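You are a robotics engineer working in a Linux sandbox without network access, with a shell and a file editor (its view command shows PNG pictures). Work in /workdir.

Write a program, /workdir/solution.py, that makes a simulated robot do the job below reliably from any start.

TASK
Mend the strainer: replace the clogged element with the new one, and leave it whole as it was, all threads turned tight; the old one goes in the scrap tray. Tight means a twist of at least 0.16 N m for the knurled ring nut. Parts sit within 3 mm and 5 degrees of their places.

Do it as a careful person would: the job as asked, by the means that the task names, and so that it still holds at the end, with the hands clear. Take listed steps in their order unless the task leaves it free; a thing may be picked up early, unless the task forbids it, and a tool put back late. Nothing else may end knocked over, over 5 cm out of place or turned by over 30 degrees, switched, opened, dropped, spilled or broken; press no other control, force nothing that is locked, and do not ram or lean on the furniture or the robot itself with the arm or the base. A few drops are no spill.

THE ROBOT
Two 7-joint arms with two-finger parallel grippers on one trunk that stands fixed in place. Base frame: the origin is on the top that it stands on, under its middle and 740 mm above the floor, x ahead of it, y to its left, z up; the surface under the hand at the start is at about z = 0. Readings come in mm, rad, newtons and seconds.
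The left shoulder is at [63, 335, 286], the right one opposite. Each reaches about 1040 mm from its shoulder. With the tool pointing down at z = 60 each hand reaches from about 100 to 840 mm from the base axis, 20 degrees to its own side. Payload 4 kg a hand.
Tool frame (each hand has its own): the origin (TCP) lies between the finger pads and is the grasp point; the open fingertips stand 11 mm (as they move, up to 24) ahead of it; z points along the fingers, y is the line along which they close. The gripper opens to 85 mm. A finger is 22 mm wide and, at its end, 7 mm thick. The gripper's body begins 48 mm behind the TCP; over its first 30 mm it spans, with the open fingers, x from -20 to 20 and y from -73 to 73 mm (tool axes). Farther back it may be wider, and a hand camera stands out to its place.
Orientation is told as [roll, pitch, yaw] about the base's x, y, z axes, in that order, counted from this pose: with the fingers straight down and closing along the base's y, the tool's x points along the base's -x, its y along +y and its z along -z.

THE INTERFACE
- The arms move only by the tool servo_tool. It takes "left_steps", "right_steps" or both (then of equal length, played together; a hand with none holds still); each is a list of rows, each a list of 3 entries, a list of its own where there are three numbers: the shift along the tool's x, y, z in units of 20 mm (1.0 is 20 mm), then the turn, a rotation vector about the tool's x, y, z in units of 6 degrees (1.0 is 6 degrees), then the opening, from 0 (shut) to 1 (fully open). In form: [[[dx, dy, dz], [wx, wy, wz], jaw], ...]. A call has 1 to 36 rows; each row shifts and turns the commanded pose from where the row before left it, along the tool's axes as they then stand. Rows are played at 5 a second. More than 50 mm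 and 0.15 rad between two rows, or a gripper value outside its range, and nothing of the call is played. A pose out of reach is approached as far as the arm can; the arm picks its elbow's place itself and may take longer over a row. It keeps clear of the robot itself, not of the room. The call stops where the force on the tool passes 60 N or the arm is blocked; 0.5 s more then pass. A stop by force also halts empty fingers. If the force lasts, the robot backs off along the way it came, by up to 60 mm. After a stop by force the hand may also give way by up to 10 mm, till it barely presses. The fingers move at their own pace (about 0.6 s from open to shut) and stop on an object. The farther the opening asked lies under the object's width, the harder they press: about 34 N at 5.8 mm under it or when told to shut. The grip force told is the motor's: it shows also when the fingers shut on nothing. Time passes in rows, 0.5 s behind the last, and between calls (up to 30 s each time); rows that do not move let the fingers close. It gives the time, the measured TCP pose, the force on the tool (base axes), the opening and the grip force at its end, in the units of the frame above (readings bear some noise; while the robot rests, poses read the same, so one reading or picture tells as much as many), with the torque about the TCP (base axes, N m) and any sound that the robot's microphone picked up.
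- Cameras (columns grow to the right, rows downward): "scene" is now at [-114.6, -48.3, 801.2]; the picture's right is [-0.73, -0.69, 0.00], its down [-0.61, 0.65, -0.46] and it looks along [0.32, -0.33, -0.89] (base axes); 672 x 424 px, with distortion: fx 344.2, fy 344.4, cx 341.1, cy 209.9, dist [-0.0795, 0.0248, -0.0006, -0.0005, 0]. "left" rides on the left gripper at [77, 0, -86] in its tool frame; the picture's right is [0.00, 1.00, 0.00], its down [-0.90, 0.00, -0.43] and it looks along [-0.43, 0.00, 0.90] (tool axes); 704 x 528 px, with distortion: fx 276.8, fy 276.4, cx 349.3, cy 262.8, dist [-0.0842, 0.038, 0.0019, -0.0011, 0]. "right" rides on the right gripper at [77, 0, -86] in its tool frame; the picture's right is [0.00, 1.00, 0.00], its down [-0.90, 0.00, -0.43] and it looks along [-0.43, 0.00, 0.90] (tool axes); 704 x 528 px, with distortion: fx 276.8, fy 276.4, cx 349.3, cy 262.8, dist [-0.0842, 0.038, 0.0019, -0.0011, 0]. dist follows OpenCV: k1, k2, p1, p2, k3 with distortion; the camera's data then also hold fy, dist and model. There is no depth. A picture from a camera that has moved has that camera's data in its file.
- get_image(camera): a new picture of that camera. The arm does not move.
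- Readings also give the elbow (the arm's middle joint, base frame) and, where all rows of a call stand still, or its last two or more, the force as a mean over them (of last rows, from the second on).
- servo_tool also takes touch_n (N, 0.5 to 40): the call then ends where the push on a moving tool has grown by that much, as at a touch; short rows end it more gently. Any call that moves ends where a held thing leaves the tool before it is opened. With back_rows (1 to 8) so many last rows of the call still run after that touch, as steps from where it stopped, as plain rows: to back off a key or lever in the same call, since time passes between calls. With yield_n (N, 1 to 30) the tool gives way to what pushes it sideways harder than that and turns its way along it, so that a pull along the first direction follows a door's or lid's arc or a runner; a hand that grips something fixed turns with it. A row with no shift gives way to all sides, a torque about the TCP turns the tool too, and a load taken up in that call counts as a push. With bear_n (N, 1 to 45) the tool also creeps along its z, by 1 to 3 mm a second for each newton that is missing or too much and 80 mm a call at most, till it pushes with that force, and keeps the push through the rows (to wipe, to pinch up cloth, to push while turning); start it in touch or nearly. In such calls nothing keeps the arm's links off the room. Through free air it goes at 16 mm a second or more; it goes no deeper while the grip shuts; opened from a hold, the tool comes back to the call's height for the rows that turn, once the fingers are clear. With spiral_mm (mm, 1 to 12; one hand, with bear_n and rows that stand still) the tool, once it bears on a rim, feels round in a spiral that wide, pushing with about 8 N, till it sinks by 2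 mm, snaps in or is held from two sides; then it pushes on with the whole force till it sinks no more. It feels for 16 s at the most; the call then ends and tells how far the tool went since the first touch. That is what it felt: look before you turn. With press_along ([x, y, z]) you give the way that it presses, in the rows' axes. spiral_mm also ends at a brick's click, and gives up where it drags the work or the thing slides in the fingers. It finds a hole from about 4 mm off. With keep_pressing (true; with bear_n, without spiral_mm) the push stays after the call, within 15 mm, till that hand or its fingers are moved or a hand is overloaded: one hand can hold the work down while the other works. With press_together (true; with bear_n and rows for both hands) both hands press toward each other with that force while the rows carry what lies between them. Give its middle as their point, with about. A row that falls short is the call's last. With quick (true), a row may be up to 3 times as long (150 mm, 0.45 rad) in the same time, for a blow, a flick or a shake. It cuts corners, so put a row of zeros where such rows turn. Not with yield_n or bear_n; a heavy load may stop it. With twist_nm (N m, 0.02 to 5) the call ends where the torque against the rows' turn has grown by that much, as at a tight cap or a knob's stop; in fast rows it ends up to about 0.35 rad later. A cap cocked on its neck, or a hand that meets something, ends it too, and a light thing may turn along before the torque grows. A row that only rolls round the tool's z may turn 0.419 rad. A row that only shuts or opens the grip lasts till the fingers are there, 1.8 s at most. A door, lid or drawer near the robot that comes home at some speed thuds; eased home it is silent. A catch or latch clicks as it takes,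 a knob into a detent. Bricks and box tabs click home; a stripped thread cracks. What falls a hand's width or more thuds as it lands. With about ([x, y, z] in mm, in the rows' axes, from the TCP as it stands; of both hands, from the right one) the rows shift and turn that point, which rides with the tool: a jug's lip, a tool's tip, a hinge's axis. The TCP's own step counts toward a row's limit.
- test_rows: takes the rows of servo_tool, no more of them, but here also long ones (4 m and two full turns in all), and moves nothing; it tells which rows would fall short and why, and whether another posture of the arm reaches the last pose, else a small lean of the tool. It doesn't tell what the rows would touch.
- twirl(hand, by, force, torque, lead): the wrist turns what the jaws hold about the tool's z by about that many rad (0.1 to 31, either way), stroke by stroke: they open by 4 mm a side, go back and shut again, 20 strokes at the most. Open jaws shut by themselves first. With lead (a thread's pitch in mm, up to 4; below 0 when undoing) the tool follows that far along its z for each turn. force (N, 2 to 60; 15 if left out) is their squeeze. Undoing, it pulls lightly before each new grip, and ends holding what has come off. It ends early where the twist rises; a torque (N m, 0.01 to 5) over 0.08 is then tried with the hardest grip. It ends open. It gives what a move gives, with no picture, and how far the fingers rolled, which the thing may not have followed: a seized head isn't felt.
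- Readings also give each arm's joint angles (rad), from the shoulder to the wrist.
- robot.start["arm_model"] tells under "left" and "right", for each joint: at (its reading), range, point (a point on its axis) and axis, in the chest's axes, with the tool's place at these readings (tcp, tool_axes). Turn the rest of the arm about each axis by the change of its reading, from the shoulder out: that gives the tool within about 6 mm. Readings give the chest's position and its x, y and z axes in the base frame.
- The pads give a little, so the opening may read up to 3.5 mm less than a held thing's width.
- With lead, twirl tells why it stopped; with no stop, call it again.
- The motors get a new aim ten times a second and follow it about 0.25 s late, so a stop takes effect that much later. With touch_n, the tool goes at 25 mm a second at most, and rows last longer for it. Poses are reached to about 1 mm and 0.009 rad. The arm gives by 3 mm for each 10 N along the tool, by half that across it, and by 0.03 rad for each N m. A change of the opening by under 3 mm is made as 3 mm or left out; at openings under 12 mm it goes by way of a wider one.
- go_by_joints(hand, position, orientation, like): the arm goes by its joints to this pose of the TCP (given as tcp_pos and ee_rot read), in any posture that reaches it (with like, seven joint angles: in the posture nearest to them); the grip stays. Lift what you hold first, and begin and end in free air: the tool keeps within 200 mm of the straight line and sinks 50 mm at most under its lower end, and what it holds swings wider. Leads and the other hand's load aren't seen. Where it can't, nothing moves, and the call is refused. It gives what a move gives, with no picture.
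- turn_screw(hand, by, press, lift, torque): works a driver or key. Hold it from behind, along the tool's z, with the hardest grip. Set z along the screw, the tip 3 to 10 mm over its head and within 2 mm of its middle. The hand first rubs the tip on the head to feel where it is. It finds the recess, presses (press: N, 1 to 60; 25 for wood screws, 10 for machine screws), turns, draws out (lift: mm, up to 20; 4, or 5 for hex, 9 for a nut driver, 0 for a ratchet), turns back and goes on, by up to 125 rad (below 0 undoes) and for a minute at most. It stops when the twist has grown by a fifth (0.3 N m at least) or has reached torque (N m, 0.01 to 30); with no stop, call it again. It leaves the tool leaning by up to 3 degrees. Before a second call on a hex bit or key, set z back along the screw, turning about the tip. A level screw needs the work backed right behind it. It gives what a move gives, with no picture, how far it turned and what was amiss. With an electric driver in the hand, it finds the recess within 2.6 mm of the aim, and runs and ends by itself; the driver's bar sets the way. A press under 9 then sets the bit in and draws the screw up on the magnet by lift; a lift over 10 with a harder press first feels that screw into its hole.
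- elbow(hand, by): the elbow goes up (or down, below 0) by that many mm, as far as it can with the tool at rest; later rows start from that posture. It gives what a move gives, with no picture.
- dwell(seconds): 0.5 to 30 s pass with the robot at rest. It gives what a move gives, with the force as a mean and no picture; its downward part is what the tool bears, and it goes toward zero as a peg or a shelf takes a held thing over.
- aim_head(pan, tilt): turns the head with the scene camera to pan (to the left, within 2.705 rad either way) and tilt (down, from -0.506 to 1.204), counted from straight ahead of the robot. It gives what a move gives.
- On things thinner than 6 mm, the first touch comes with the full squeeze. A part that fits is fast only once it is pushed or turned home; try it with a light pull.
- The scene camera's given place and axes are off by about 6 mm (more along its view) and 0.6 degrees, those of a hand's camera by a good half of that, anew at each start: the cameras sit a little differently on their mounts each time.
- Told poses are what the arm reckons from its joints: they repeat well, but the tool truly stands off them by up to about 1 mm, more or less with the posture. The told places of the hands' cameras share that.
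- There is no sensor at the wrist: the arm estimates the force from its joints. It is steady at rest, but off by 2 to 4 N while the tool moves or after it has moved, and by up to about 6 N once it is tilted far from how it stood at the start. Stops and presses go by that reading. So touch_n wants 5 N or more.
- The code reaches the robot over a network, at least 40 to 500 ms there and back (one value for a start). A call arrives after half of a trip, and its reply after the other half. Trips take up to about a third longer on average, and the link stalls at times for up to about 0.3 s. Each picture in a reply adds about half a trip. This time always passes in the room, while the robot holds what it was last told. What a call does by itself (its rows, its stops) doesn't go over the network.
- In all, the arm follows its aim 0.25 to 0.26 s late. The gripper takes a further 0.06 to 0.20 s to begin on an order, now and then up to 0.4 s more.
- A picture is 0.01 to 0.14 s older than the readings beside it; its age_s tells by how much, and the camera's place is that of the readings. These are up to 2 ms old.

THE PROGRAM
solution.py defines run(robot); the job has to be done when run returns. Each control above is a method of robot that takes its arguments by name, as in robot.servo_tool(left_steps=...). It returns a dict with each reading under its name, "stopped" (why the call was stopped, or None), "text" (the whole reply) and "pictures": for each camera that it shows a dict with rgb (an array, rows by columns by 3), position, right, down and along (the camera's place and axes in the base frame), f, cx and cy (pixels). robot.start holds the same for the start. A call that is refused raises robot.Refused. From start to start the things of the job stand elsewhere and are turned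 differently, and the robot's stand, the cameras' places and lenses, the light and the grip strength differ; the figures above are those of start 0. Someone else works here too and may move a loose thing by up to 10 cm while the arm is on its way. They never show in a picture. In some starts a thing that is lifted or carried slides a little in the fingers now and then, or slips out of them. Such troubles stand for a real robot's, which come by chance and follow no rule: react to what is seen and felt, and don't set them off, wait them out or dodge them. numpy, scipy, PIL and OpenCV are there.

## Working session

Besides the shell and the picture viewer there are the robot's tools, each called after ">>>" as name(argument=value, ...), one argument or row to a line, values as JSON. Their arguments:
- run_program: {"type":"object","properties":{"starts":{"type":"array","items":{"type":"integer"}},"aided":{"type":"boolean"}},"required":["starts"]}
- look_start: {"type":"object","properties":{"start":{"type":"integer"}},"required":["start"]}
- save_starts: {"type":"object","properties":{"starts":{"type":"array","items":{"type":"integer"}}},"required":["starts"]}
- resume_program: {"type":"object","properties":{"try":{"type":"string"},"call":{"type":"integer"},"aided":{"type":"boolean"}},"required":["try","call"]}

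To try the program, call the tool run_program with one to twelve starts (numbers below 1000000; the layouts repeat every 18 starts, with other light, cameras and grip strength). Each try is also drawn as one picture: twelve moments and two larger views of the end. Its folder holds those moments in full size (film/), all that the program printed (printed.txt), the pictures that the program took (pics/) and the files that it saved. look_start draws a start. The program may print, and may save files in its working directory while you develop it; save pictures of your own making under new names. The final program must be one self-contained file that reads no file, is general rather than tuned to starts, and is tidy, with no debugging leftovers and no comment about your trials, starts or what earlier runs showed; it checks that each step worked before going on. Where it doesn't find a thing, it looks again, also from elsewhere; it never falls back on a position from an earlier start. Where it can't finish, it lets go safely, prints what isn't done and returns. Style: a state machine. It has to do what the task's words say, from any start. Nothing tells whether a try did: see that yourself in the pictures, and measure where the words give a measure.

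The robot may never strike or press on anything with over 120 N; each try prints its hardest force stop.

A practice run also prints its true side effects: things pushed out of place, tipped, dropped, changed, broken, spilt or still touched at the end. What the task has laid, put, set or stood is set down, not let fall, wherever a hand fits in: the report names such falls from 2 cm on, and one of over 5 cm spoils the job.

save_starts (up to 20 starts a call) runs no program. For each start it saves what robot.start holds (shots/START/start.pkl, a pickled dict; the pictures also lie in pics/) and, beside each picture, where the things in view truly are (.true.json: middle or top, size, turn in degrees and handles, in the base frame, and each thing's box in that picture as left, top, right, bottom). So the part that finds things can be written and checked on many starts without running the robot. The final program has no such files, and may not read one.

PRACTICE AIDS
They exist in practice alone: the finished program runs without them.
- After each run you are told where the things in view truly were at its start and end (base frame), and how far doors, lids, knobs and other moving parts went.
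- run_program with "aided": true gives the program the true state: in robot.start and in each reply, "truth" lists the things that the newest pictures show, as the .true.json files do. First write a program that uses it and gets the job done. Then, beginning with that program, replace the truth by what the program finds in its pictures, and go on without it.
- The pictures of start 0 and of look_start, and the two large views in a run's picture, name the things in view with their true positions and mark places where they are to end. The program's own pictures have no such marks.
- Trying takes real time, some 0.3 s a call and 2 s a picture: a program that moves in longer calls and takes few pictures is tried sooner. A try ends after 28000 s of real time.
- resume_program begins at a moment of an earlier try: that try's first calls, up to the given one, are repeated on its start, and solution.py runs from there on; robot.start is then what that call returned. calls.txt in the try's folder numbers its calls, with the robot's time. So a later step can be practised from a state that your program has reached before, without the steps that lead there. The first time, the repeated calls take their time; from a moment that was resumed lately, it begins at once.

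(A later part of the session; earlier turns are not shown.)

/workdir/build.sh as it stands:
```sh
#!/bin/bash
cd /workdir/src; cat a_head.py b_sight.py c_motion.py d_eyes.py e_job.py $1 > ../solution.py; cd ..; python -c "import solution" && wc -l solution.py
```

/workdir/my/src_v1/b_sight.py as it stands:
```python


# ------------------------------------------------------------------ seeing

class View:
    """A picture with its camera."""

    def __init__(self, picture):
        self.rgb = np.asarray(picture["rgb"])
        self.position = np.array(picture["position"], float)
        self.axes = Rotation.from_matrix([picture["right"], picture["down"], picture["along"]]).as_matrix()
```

```bash
cd /workdir && cat src/b_sight.py src/d_eyes.py
```

```text
# ------------------------------------------------------------------ the bench

def beyond(a, b):
    """Distance from a solid, given the signed distances along two directions at right angles."""
    return np.hypot(np.maximum(a, 0), np.maximum(b, 0)) + np.minimum(np.maximum(a, b), 0)


def union(*solids):
    return lambda p: np.min([solid(p) for solid in solids], 0)


def post_solid(place, radius, top):
    return lambda p: beyond(np.hypot(p[..., 0] - place[0], p[..., 1] - place[1]) - radius, p[..., 2] - top)


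def balls_solid(balls):
    return lambda p: (np.linalg.norm(p[..., None, :] - balls[:, :3], axis=-1) - balls[:, 3]).min(-1)


def rod_solid(start, end, radius):
    along = np.subtract(end, start)

    def distance(points):
        share = np.clip((points - start) @ along / (along @ along), 0, 1)
        return np.linalg.norm(points - start - share[..., None] * along, axis=-1) - radius
    return distance


def wall_solid(bench):
    return lambda p: BENCH[1] - to_local(p, bench)[1]


def leaflet_solid(place):
    def distance(points):
        (along, back), z = to_local(points, place), points[..., 2]
        face = z * math.sin(LEAFLET_LEAN) - (back + LEAFLET[1]) * math.cos(LEAFLET_LEAN)
        section = np.max([face, abs(back) - LEAFLET[1], back - LEAFLET[1] + z / 8, z - LEAFLET[2]], 0)
        return beyond(abs(along) - LEAFLET[0], section)
    return distance


def tray_solid(place):
    def distance(points):
        along, across = to_local(points, place)
        return beyond(abs(beyond(abs(along) - TRAY[0], abs(across) - TRAY[1])) - 3, points[..., 2] - TRAY[2])
    return distance


class Bench:
    """The bench and what stands on it, as far as it has been seen."""

    def __init__(self):
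        self.solids = {"mast": rod_solid((-5, 0, 100), (-160, 0, 780), 30),
                       "mast foot": post_solid((15, 0), 68, 105), "mast flange": post_solid((-50, 0), 60, 90)}
        self.place = None               # its middle, and the yaw that has the wall on the left

    @contextlib.contextmanager
    def without(self, *names):
        """Leave these things out for a while."""
        left_out = {name: self.solids.pop(name) for name in names if name in self.solids}
        try:
            yield
        finally:
            self.solids = {**left_out, **self.solids}

    @contextlib.contextmanager
    def including(self, name, solid):
        """Count this thing in for a while."""
        self.solids[name] = solid
        try:
            yield
        finally:
            del self.solids[name]

    def distance(self, points):
        return union(*self.solids.values())(points)

    def spots(self, step, around=(0, 0), within=1100, margin=0):
        """A grid of spots on the bench's top, with the yaw 0."""
        offsets = grid(*[np.arange(-(within // step), within // step + 1) * step] * 2, [0])
        spots = offsets[np.linalg.norm(offsets, axis=1) <= within] + [*around[:2], 0.0]
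        along, back = to_local(spots, self.place)
        return spots[(abs(along) < BENCH[0] - margin) & (abs(back) < BENCH[1] - margin)]


# ------------------------------------------------------------------ seeing

def ramp(values, low, high):
    return np.clip((values - low) / (high - low), 0, 1)


class View:
    """A picture, with its colours counted from those of the bench's wood."""

    def __init__(self, picture, offset, arms):
        self.axes = Rotation.from_matrix([picture["right"], picture["down"], picture["along"]]).as_matrix()
        self.told, self.offset = np.array(picture["position"], float), offset
        self.arms = balls_solid(arms[np.linalg.norm(arms[:, :3] - self.told, axis=1) > arms[:, 3] + 10])
        self.focal, self.centre = np.array([picture["f"], picture["fy"]]), np.array([picture["cx"], picture["cy"]])
        lens = np.array([[picture["f"], 0, picture["cx"]], [0, picture["fy"], picture["cy"]], [0, 0, 1]])
        rgb = cv2.undistort(np.asarray(picture["rgb"], np.float32), lens, np.array(picture["dist"], float))
        red, green, blue = cv2.split(np.log(cv2.GaussianBlur(rgb, (0, 0), 1) + 4))
        colours = np.dstack([red - green, blue - green, (red + green + blue) / 3])
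        self.red, self.blue, self.light = cv2.split(colours - self.wood_colour(colours))
        self.cool = self.blue - self.red
        unlike = np.linalg.norm([self.red / 0.045, self.blue / 0.11, np.minimum(self.light + 0.3, 0) / 0.35], axis=0)
        self.wood = ramp(unlike, 1.5, 0.7)

    @staticmethod
    def wood_colour(colours):
        """The commonest colour among the warm, well lit pixels."""
        pixels = colours[::6, ::6].reshape(-1, 3)
        red, blue, light = pixels.T
        pixels = pixels[(red < 0.35) & (blue > -0.55) & (light > np.percentile(light, 90) - 1.1)]
        colour = np.median(pixels[pixels[:, 0] >= np.percentile(pixels[:, 0], 70)], 0)
        for _ in range(4):
            off = np.hypot(pixels[:, 0] - colour[0], (pixels[:, 1] - colour[1]) / 2)
            colour = np.median(pixels[off <= max(0.035, off.min())], 0)
        return colour

    @property
    def position(self):
        return self.told + self.offset @ self.axes

    def sample(self, image, points):
        """The image's values where the points (N, K, 3) show; NaN outside the picture."""
        seen = ((points - self.position) @ self.axes.T).astype(np.float32)
        pixels = seen[..., :2] / np.maximum(seen[..., 2:], 1e-3) * self.focal + self.centre
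        pixels = np.clip(pixels, -9, 9999).astype(np.float32)
        return cv2.remap(image, pixels, None, cv2.INTER_LINEAR, borderValue=np.nan)

    def showing(self, image, spots, height):
        """Those of the spots that have, this high over them, a value over 1 in the image."""
        return spots[np.nan_to_num(self.sample(image, spots[:, None] + [0, 0, height])[:, 0]) > 1]

    def mask(self, bench):
        """An image that is 0, but NaN wherever an arm or a known thing fills the picture."""
        height, width = self.light.shape
        cells = (width // 6, height // 6)
        pixels = (grid(np.arange(cells[1]), np.arange(cells[0]))[:, ::-1] + 0.5) * [width, height] / cells
        rays = np.column_stack([(pixels - self.centre) / self.focal, np.ones(len(pixels))]) @ self.axes
        rays /= np.linalg.norm(rays, axis=1, keepdims=True)
        depths, hidden, live = np.full(len(rays), 30.0), np.zeros(len(rays), bool), np.arange(len(rays))
        with bench.without("wall"):
            while len(live):
                points = self.position + rays[live] * depths[live, None]
                gaps = np.minimum(bench.distance(points), self.arms(points))
                hidden[live] = gaps < depths[live] / 80
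                depths[live] += np.maximum(gaps, 6)
                live = live[~hidden[live] & (points[:, 2] > 0) & (depths[live] < 1500)]
        hidden = cv2.resize(hidden.reshape(cells[::-1]).astype(np.float32), (width, height))
        return np.where(hidden > 0.3, np.nan, 0).astype(np.float32)


class Outline:
    """The edges by which a thing is known, in layers of (edges, the colour that lies inside them).

    An edge is rows of (point, outward normal, drop): on the side that faces the camera, the
    outline lies lower by the drop. A round thing has its x turned toward each camera, and may
    have a lid (radius, height) that hides the edges under it.
    """

    def __init__(self, *layers, is_round=False, lid=None):
        self.layers = [(np.vstack(edges), colour) for edges, colour in layers]
        self.is_round, self.lid = is_round, lid
        self.size = max(np.linalg.norm(edges[:, :2], axis=1).max() for edges, _ in self.layers)

    def contrast(self, view, image, edges, places, gap):
        """For each place (x, y, yaw, lift) and edge point: how much more of the colour lies
        inside than outside, and whether the point should be in sight."""
        flat = places[:, :3].copy()
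        if self.is_round:
            flat[:, 2] = np.arctan2(view.position[1] - places[:, 1], view.position[0] - places[:, 0])
        points, normals = to_base(edges[:, :3], flat), to_base(edges[:, 3:6], flat * [0, 0, 1])
        sight = view.position - points
        points[..., 2] += places[:, 3:] - edges[:, 6] * ((sight * normals).sum(-1) > 0)
        step = normals * np.maximum(gap, 1.5 * np.linalg.norm(sight, axis=-1, keepdims=True) / view.focal[0])
        contrast = np.clip(view.sample(image, points - step) - view.sample(image, points + step), -1, 1)
        in_sight = np.ones(contrast.shape, bool)
        if self.lid:
            under = self.lid[1] - points[..., 2:]
            passing = points[..., :2] + sight[..., :2] * under / sight[..., 2:] - places[:, None, :2]
            in_sight = (under[..., 0] < 1) | (np.linalg.norm(passing, axis=-1) > self.lid[0] + 1)
        return np.where(in_sight, contrast, np.nan), in_sight

    def fit(self, views, bench, places, gap, with_lift=False):
        """The best of these places (x, y, yaw), about a gap apart, refined. Returns it and its match, up to 1."""
        masks = [view.mask(bench) for view in views]
        layers = [(view, (colour(view) + mask).astype(np.float32), edges)
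                  for view, mask in zip(views, masks) for edges, colour in self.layers]

        def match(places, gap):
            scores = []
            for some in np.array_split(places, len(places) // 2000 + 1):
                contrast, in_sight = map(np.hstack, zip(*[self.contrast(*layer, some, gap) for layer in layers]))
                needed = 0.7 * in_sight.sum(1) / len(views)
                scores.append(np.nansum(contrast, 1) / np.maximum(np.isfinite(contrast).sum(1), needed))
            return np.concatenate(scores)

        places = np.column_stack([places, np.zeros(len(places))])
        units = [1, 1, 0 if self.is_round else 1 / self.size, 3 if with_lift else 0]
        moves = grid(*[np.unique([-unit, 0, unit]) for unit in units])
        moves = moves[np.argsort(abs(moves).sum(1))]
        scores, found = match(places, gap), []
        while len(found) < 3 and (not found or scores.max() > found[0][1] / 2):
            place = places[scores.argmax()]
            scores[np.linalg.norm(places[:, :2] - place[:2], axis=1) < 3 * gap] = -np.inf
            for step in gap / 2.0 ** np.arange(1, 6):
                for _ in range(8):
                    best = match(place + step * moves, 2 * step).argmax()
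                    place = place + step * moves[best]
                    if best == 0:
                        break
            found.append((place, match(place[None], gap)[0]))
        return max(found, key=lambda pair: pair[1])


def edge(start, end, normal, drop=0, count=12):
    share = (np.arange(count)[:, None] + 0.5) / count
    return np.column_stack([np.add(start, share * np.subtract(end, start)), np.tile([*normal, drop], (count, 1))])


def arc(radius, top, drop=0, reach=math.pi, outward=1, count=24):
    normals = np.column_stack([heading(((np.arange(count) + 0.5) / count * 2 - 1) * reach), np.zeros(count)])
    return np.column_stack([radius * normals + [0, 0, top], outward * normals, np.full(count, drop)])


def flanks(radius, top):
    return [edge((0, side * radius, 0), (0, side * radius, top), (0, side, 0), count=8) for side in (-1, 1)]


def box(x, y, top, drop, count=12):
    return [edges for side in (-1, 1) for edges in (
        edge((side * x, -0.9 * y, top), (side * x, 0.9 * y, top), (side, 0, 0), drop, count),
        edge((-0.9 * x, side * y, top), (0.9 * x, side * y, top), (0, side, 0), drop, count))]


def leaflet_edges():
    up = np.array([0, math.sin(LEAFLET_LEAN), math.cos(LEAFLET_LEAN)])
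    foot, wide = np.array([0, -LEAFLET[1], 0]), np.array([LEAFLET[0], 0, 0])
    head = foot + up * LEAFLET[2] / up[2]
    return [edge(foot - wide, foot + wide, -up), edge(head - wide, head + wide, up),
            edge(foot - wide, head - wide, (-1, 0, 0)), edge(foot + wide, head + wide, (1, 0, 0))]


def standing_outline(pleats):
    """A standing element: dark as a whole, with a grey cap over pleats of the given colour."""
    radius = NEW.radius
    return Outline(([arc(radius, CAP_Z, CAP_Z, count=16), *flanks(radius, CAP_Z)], lambda view: -view.light / 0.6),
                   ([arc(radius, CAP_Z)], lambda view: view.cool / 0.3),
                   ([arc(radius, 0, 0, 1.5, count=8), *flanks(radius, CAP_Z - 8)], pleats),
                   is_round=True, lid=(radius, CAP_Z))


def lying_outline(pleats):
    """The pleats of an element that lies on its side, along x."""
    rim = NEW.radius * heading(np.linspace(0.7, math.pi - 0.7, 6)) + [0, NEW.radius]
    ends = [(side * (CAP_Z / 2 - 3), y, z, side, 0, 0, 0) for side in (-1, 1) for y, z in rim]
    sides = [edge((-20, side * 14, 20), (20, side * 14, 20), (0, side, 0), 10, 8) for side in (-1, 1)]
    return Outline(([ends, *sides], pleats))


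BENCH_OUTLINE = Outline((box(*BENCH, 0, 0, 20), lambda view: view.wood))
LEAFLET_OUTLINE = Outline((leaflet_edges(), lambda view: ramp(view.cool, 0.04, 0.2)))
ROLL_OUTLINE = Outline(([arc(ROLL_RADIUS, ROLL_HEIGHT, ROLL_HEIGHT), *flanks(ROLL_RADIUS, ROLL_HEIGHT)],
                        lambda view: ramp(view.cool, 0.02, 0.1) * ramp(view.light, -0.7, -0.3)), is_round=True)
PLATE_OUTLINE = Outline((box(*PLATE, PLATE[2], 24), lambda view: np.clip(view.cool, 0, 1)))
TRAY_OUTLINE = Outline((box(*TRAY, TRAY[2]), lambda view: ramp(view.red, 0.2, 0.8)))
RING_OUTLINE = Outline(([arc(28.7, RING_HEIGHT, RING_HEIGHT, 1.7), arc(21.5, RING_HEIGHT, 0, 1.5, -1)],
                        lambda view: ramp(view.blue, -0.05, -0.4)), is_round=True)
PLEATS = {NEW: lambda view: -view.blue / 0.25 - view.red / 0.2,
          OLD: lambda view: (view.red / 0.15 + view.blue / 0.6) * ramp(view.light + view.red, -0.2, -0.6)}
STANDING = {DOME: RING_OUTLINE, **{part: standing_outline(pleats) for part, pleats in PLEATS.items()}}
LYING = {part: lying_outline(pleats) for part, pleats in PLEATS.items()}

# ------------------------------------------------------------------ finding things

HALF_TURN = np.radians(np.arange(0, 180, 12))


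class Scout:
    """Takes pictures, and keeps what they tell of the bench and the things on it."""

    HEAD_AIMS = [(-0.6, 1.0), (-1.2, 1.0), (0.0, 1.0), (0.6, 1.0)]

    def __init__(self, robot, bench, left, right):
        self.robot, self.bench, self.left, self.right = robot, bench, left, right
        self.offsets = {camera: np.zeros(3) for camera in robot.start["pictures"]}   # errors of the told places
        self.calibrated = set()
        self.plate = self.leaflet = self.roll = self.tray = None                     # x, y, yaw
        self.places = {}                                                             # of the loose parts
        self.overviews = [self.view(camera, robot.start) for camera in self.offsets]

    def view(self, camera, reply):
        arms = np.vstack([self.left.balls(), self.right.balls()])
        return View(reply["pictures"][camera], self.offsets[camera], arms)

    def look(self, camera):
        return self.view(camera, self.robot.get_image(camera=camera))

    def look_at(self, arm, point, square_to=None):
        """Take a hand's camera to where it has a clear sight of the point. Returns its picture, or None."""
        poses = arm.poses_at(grid(*[np.arange(-240, 241, 60)] * 2, [180, 320]) + [*point[:2], 0], [0], Arm.TWISTS[::2])
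        cameras = poses[..., :3] + tool_axes(poses) @ CAMERA_MOUNT
        x, y, z = np.einsum("...i,...ij->j...", point - cameras, tool_axes(poses))
        with self.bench.without("strainer", "plate", "tray"):
            clear = self.bench.distance(np.linspace(cameras, point, 16)[:-2]).min(0)
        framed = (-0.4 * z < x) & (x < 0.05 * z) & (abs(y) < 0.6 * z) & (clear > 15)
        penalty = np.where(framed, np.linalg.norm([x, y, z], axis=0) / 25 - np.minimum(clear, 60) / 4, np.inf)
        if square_to is not None:
            penalty += abs(to_local(cameras, [*point[:2], square_to])[0])
        if framed.any():
            arm.other.rest()
            if arm.approach(poses, 10, penalty=penalty) is not None:
                return self.look(arm.side)
        return None

    def search(self, see, around):
        """Take pictures from ever new places, first near this point, till see(picture) finds what it looks for."""
        unseen = self.bench.spots(30, within=1000, margin=25)
        with self.bench.without("tray"):
            unseen = unseen[self.bench.distance(unseen) > 12]
        cameras = ["left", "right", "scene"]
        for _ in range(16):
            if cameras:
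                view = self.look(cameras.pop(0))
            elif len(unseen):
                crowd = (np.linalg.norm(unseen[:, None] - unseen, axis=-1) < 100).sum(1)
                target = unseen[(np.sqrt(crowd) / (100 + np.linalg.norm(unseen[:, :2] - around[:2], axis=1))).argmax()]
                arms = sorted((self.left, self.right), key=lambda arm: abs(np.linalg.norm(target[:2] - arm.base) - 450))
                view = self.look_at(arms[0], target) or self.look_at(arms[1], target)
                unseen = unseen[np.linalg.norm(unseen - target, axis=1) > (50 if view else 100)]
            else:
                break
            if view and see(view):
                return True
            if view and len(unseen):
                probes = unseen[:, None] + [[0, 0, 0], [20, 0, 0], [-20, 0, 0], [0, 20, 0], [0, -20, 0], [0, 0, 50]]
                wood = view.sample(view.wood + view.mask(self.bench), probes)
                unseen = unseen[np.isnan(wood).any(1) | (wood[:, 0] < 0.5)]
        return False

    # The things that stay where they are.

    def fit(self, name, outline, views, places, gap, least):
        """The place of a thing, if its outline matches the pictures well enough near one of these."""
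        if len(places) == 0:
            return None
        with self.bench.without(name):
            place, match = outline.fit(views, self.bench, places, gap)
        return place[:3] if match > least else None

    def survey(self):
        """Find the bench, the leaflet, the paper roll and the strainer in the overviews. False if one is missing."""
        views, bench = self.overviews, self.bench
        middles = grid(np.arange(0, 601, 30), np.arange(-300, 301, 30), [0])
        places = [to_base(middles, (0, 0, yaw)) + [0, 0, yaw] for yaw in np.radians(np.arange(-90, 91, 3))]
        bench.place = self.fit("wall", BENCH_OUTLINE, views, np.concatenate(places), 25, 0.25)
        if bench.place is None:
            return False
        bench.solids["wall"] = wall_solid(bench.place)
        yaws = bench.place[2] + np.radians(np.arange(-60, 61, 6))
        self.see_leaflet(views, turned(bench.spots(25, margin=90), yaws), 20)
        self.see_roll(views, bench.spots(15, margin=40), 15)
        yaws = bench.place[2] + np.radians([-8, 0, 8, 82, 90, 98])
        with bench.without("strainer"):
            plate = self.fit("plate", PLATE_OUTLINE, views, turned(bench.spots(12, within=700, margin=40), yaws), 9, 0.25)
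        if plate is not None:
            self.note_plate(plate)
        return all(place is not None for place in (self.leaflet, self.roll, self.plate))

    def see_leaflet(self, views, places, gap):
        place = self.fit("leaflet", LEAFLET_OUTLINE, views, places, gap, 0.4)
        if place is not None:
            self.leaflet, self.bench.solids["leaflet"] = place, leaflet_solid(place)

    def see_roll(self, views, places, gap):
        place = self.fit("roll", ROLL_OUTLINE, views, places, gap, 0.4)
        if place is not None:
            self.roll, self.bench.solids["roll"] = place, post_solid(place, ROLL_RADIUS, ROLL_HEIGHT)

    def see_tray(self, view):
        spots = view.showing(view.red / 0.4, self.bench.spots(15, margin=40), 15)
        place = self.fit("tray", TRAY_OUTLINE, [view], turned(spots, HALF_TURN), 10, 0.55)
        if place is not None:
            self.tray, self.bench.solids["tray"] = place, tray_solid(place)
        return place is not None

    def note_plate(self, place):
        self.plate, self.bench.solids["plate"] = place, union(post_solid(place, 76, 10), post_solid(place, 56, 42))
        self.note_top(DOME.seat + DOME.height)

    def note_top(self, top):
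        self.top, self.bench.solids["strainer"] = top, post_solid(self.plate, BODY_RADIUS, top)

    def plate_in(self, view, close=True):
        """Where the strainer's plate seems to be in this picture: its middle (x, y, lift) and its yaw."""
        places = turned(self.bench.spots(4, self.plate, 36), self.plate[2] + np.array([-0.05, 0, 0.05]))
        with self.bench.without("plate", None if close else "strainer"):
            place, match = PLATE_OUTLINE.fit([view], self.bench, places, 4 if close else 6, with_lift=close)
        if match < 0.35:
            raise Setback("the strainer's plate is not to be made out")
        return place[[0, 1, 3]], place[2]

    def locate_plate(self, views):
        """From left-hand pictures at several yaws: the plate's true place, and the error of the camera's."""
        seen, yaws = zip(*[self.plate_in(view) for view in views])
        rows = np.vstack([np.column_stack([np.eye(3)[:, :2], -view.axes.T]) for view in views])
        solution = np.linalg.lstsq(rows, np.concatenate(seen), rcond=None)[0]
        if (abs((rows @ solution).reshape(-1, 3) - seen) > [2.5, 2.5, 5]).any():
            raise Setback("the pictures of the strainer do not agree")
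        self.offsets["left"] += solution[2:]
        self.calibrated.add("left")
        self.note_plate(np.array([*solution[:2], np.mean(yaws)]))

    def calibrate(self, camera, view):
        """Correct a camera's place so that it sees the plate where it is, then refit the tall things."""
        seen = self.plate_in(view, close=camera != "scene")[0]
        self.offsets[camera] += view.axes @ ([*self.plate[:2], 0] - seen)
        self.calibrated.add(camera)
        self.overviews.append(view)
        views = [view for view in self.overviews if any(view.offset is self.offsets[name] for name in self.calibrated)]
        self.see_leaflet(views, turned(self.bench.spots(8, self.leaflet, 32), self.leaflet[2] + np.array([-0.03, 0, 0.03])), 8)
        self.see_roll(views, self.bench.spots(8, self.roll, 32), 8)

    def ready(self, arm):
        """Give an arm room to work, and have its camera calibrated."""
        arm.other.rest()
        if arm.side not in self.calibrated:
            view = self.look_at(arm, self.plate * [1, 1, 0])
            if view is None:
                raise Setback(f"the {arm.side} hand's camera gets no sight of the strainer")
            self.calibrate(arm.side, view)

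    # The loose parts.

    def note(self, part, place):
        """Record where a loose part is, or (None) that it is not known to be on the bench."""
        self.places.pop(part, None)
        self.bench.solids.pop(part.label, None)
        if place is not None:
            self.places[part] = place
            size = (part.radius, part.height) if place.lie is None else (part.height / 2 + 4, 2 * part.radius)
            self.bench.solids[part.label] = post_solid(place.xy, *size)

    def see_part(self, part, view, around=(0, 0), within=800):
        """Look for a part on the bench in this picture, and record its place if it is there."""
        twin = {NEW: OLD, OLD: NEW}.get(part)
        with self.bench.without(part.label):
            spot, match = STANDING[part].fit([view], self.bench, self.bench.spots(5, around, within), 4)
            is_twin = twin in self.places and STANDING[twin].fit([view], self.bench, spot[None, :3], 4)[1] > match + 0.1
        if part in LYING and match < 0.65:
            spots = view.showing(PLEATS[part](view), self.bench.spots(7, around, within), 20)
            place = self.fit(part.label, LYING[part], [view], turned(spots, HALF_TURN), 4, max(match + 0.3, 0.8))
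            if place is not None:
                self.note(part, Place(place[:2], place[2]))
                return True
        if match < 0.48:
            return False
        self.note(twin if is_twin else part, Place(spot[:2], None))
        return not is_twin

    def inspect(self, arm, part):
        """Look at a lying element from its side, where its knob stands out. Returns its place, or None."""
        xy, lie = self.places[part]
        view = self.look_at(arm, np.array([*xy, 2 * part.radius + 15]), square_to=lie)
        self.note(part, None)
        if view and self.see_part(part, view, xy, 150) and self.places[part].lie is not None:
            xy, lie = self.places[part]
            knobs = to_base(grid([28, 29, 30], [-1, 1], [part.radius]), [(*xy, lie), (*xy, lie + math.pi)])
            self.note(part, Place(xy, lie + math.pi * view.sample(view.light, knobs).mean(1).argmin()))
            return self.places[part]
        return None

    def find(self, part, around):
        if part not in self.places and not self.search(lambda view: self.see_part(part, view), around):
            raise Setback(f"the {part.label} is nowhere to be seen")
        return self.places[part]

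    def watch(self):
        """Follow up the loose parts that have been moved since they were last seen."""
        view = self.look("scene")
        for part, place in list(self.places.items()):
            if self.see_part(part, view, place.xy, 130) and np.linalg.norm(self.places[part].xy - place.xy) < 15:
                self.note(part, place)

    def tray_is_filled(self, view):
        floor = to_base(grid(np.arange(-54, 55, 4), np.arange(-34, 35, 4), [TRAY_FLOOR + 10]), self.tray)
        with self.bench.without("tray", OLD.label):
            red = view.sample(view.red + view.mask(self.bench), floor[None])
        return (red < 0.45).mean() > 0.04
```

```bash
cd /workdir && ./build.sh z_lay.py
```

```text
1500 solution.py
```

>>> run_program(
  starts=[2,13,3],
  aided=true,
)

```text
start 2: the program ran to its end; ended at 902 s after 459 calls; force stops 0; side effects: none; picture: runs/028_start2/film.png
truly, at the start (base frame, mm): new element middle [235.0, -380.0, 27.0], turned 130.0 degrees; clear strainer dome middle [168.0, -185.0, 89.0], turned -45.0 degrees; knurled ring nut middle [168.0, -185.0, 57.0], turned -45.0 degrees; clogged element middle [168.0, -185.0, 90.0], turned -45.0 degrees; shop paper roll middle [508.0, -581.0, 115.0], turned 49.0 degrees; strainer leaflet middle [531.0, -111.0, 133.0], turned -40.0 degrees
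truly, at the end (base frame, mm): new element middle [168.0, -185.0, 90.0], turned 32.0 degrees; clear strainer dome middle [168.0, -186.0, 89.0], turned -42.0 degrees; knurled ring nut middle [168.0, -185.0, 57.0], turned 68.0 degrees; clogged element middle [820.0, -286.0, 19.0], turned -87.0 degrees
The strainer is mended, and the clogged element is in the scrap tray.

start 13: the program ran to its end; ended at 867 s after 496 calls; force stops 0; side effects: none; picture: runs/028_start13/film.png
truly, at the start (base frame, mm): new element middle [272.0, -135.0, 27.0], turned -5.0 degrees; clear strainer dome middle [168.0, -185.0, 89.0], turned -45.0 degrees; knurled ring nut middle [168.0, -185.0, 57.0], turned -45.0 degrees; clogged element middle [168.0, -185.0, 90.0], turned -45.0 degrees; scrap top [817.0, -362.0, 4.0], turned 82.0 degrees; shop paper roll middle [508.0, -581.0, 115.0], turned 49.0 degrees; strainer leaflet middle [527.0, -113.0, 133.0], turned -60.0 degrees
truly, at the end (base frame, mm): new element middle [168.0, -185.0, 90.0], turned -111.0 degrees; clear strainer dome middle [169.0, -186.0, 89.0], turned -41.0 degrees; knurled ring nut middle [168.0, -185.0, 57.0], turned 86.0 degrees; clogged element middle [820.0, -360.0, 19.0], turned 115.0 degrees
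The strainer is mended, and the clogged element is in the scrap tray.

start 3: the program ran to its end; ended at 1076 s after 545 calls; force stops 0; side effects: none; picture: runs/028_start3/film.png
truly, at the start (base frame, mm): new element middle [323.0, -349.0, 27.0], turned -159.0 degrees; clear strainer dome middle [204.0, -221.0, 89.0], turned -45.0 degrees; knurled ring nut middle [204.0, -221.0, 57.0], turned -45.0 degrees; clogged element middle [204.0, -221.0, 90.0], turned -45.0 degrees; scrap top [869.0, -346.0, 4.0], turned 57.0 degrees; shop paper roll middle [543.0, -616.0, 115.0], turned 49.0 degrees; strainer leaflet middle [492.0, -201.0, 133.0], turned -25.0 degrees
truly, at the end (base frame, mm): new element middle [204.0, -221.0, 90.0], turned -103.0 degrees; clear strainer dome middle [204.0, -221.0, 89.0], turned -46.0 degrees; knurled ring nut middle [204.0, -221.0, 57.0], turned 63.0 degrees; clogged element middle [864.0, -342.0, 19.0], turned -105.0 degrees
The strainer is mended, and the clogged element is in the scrap tray.
```

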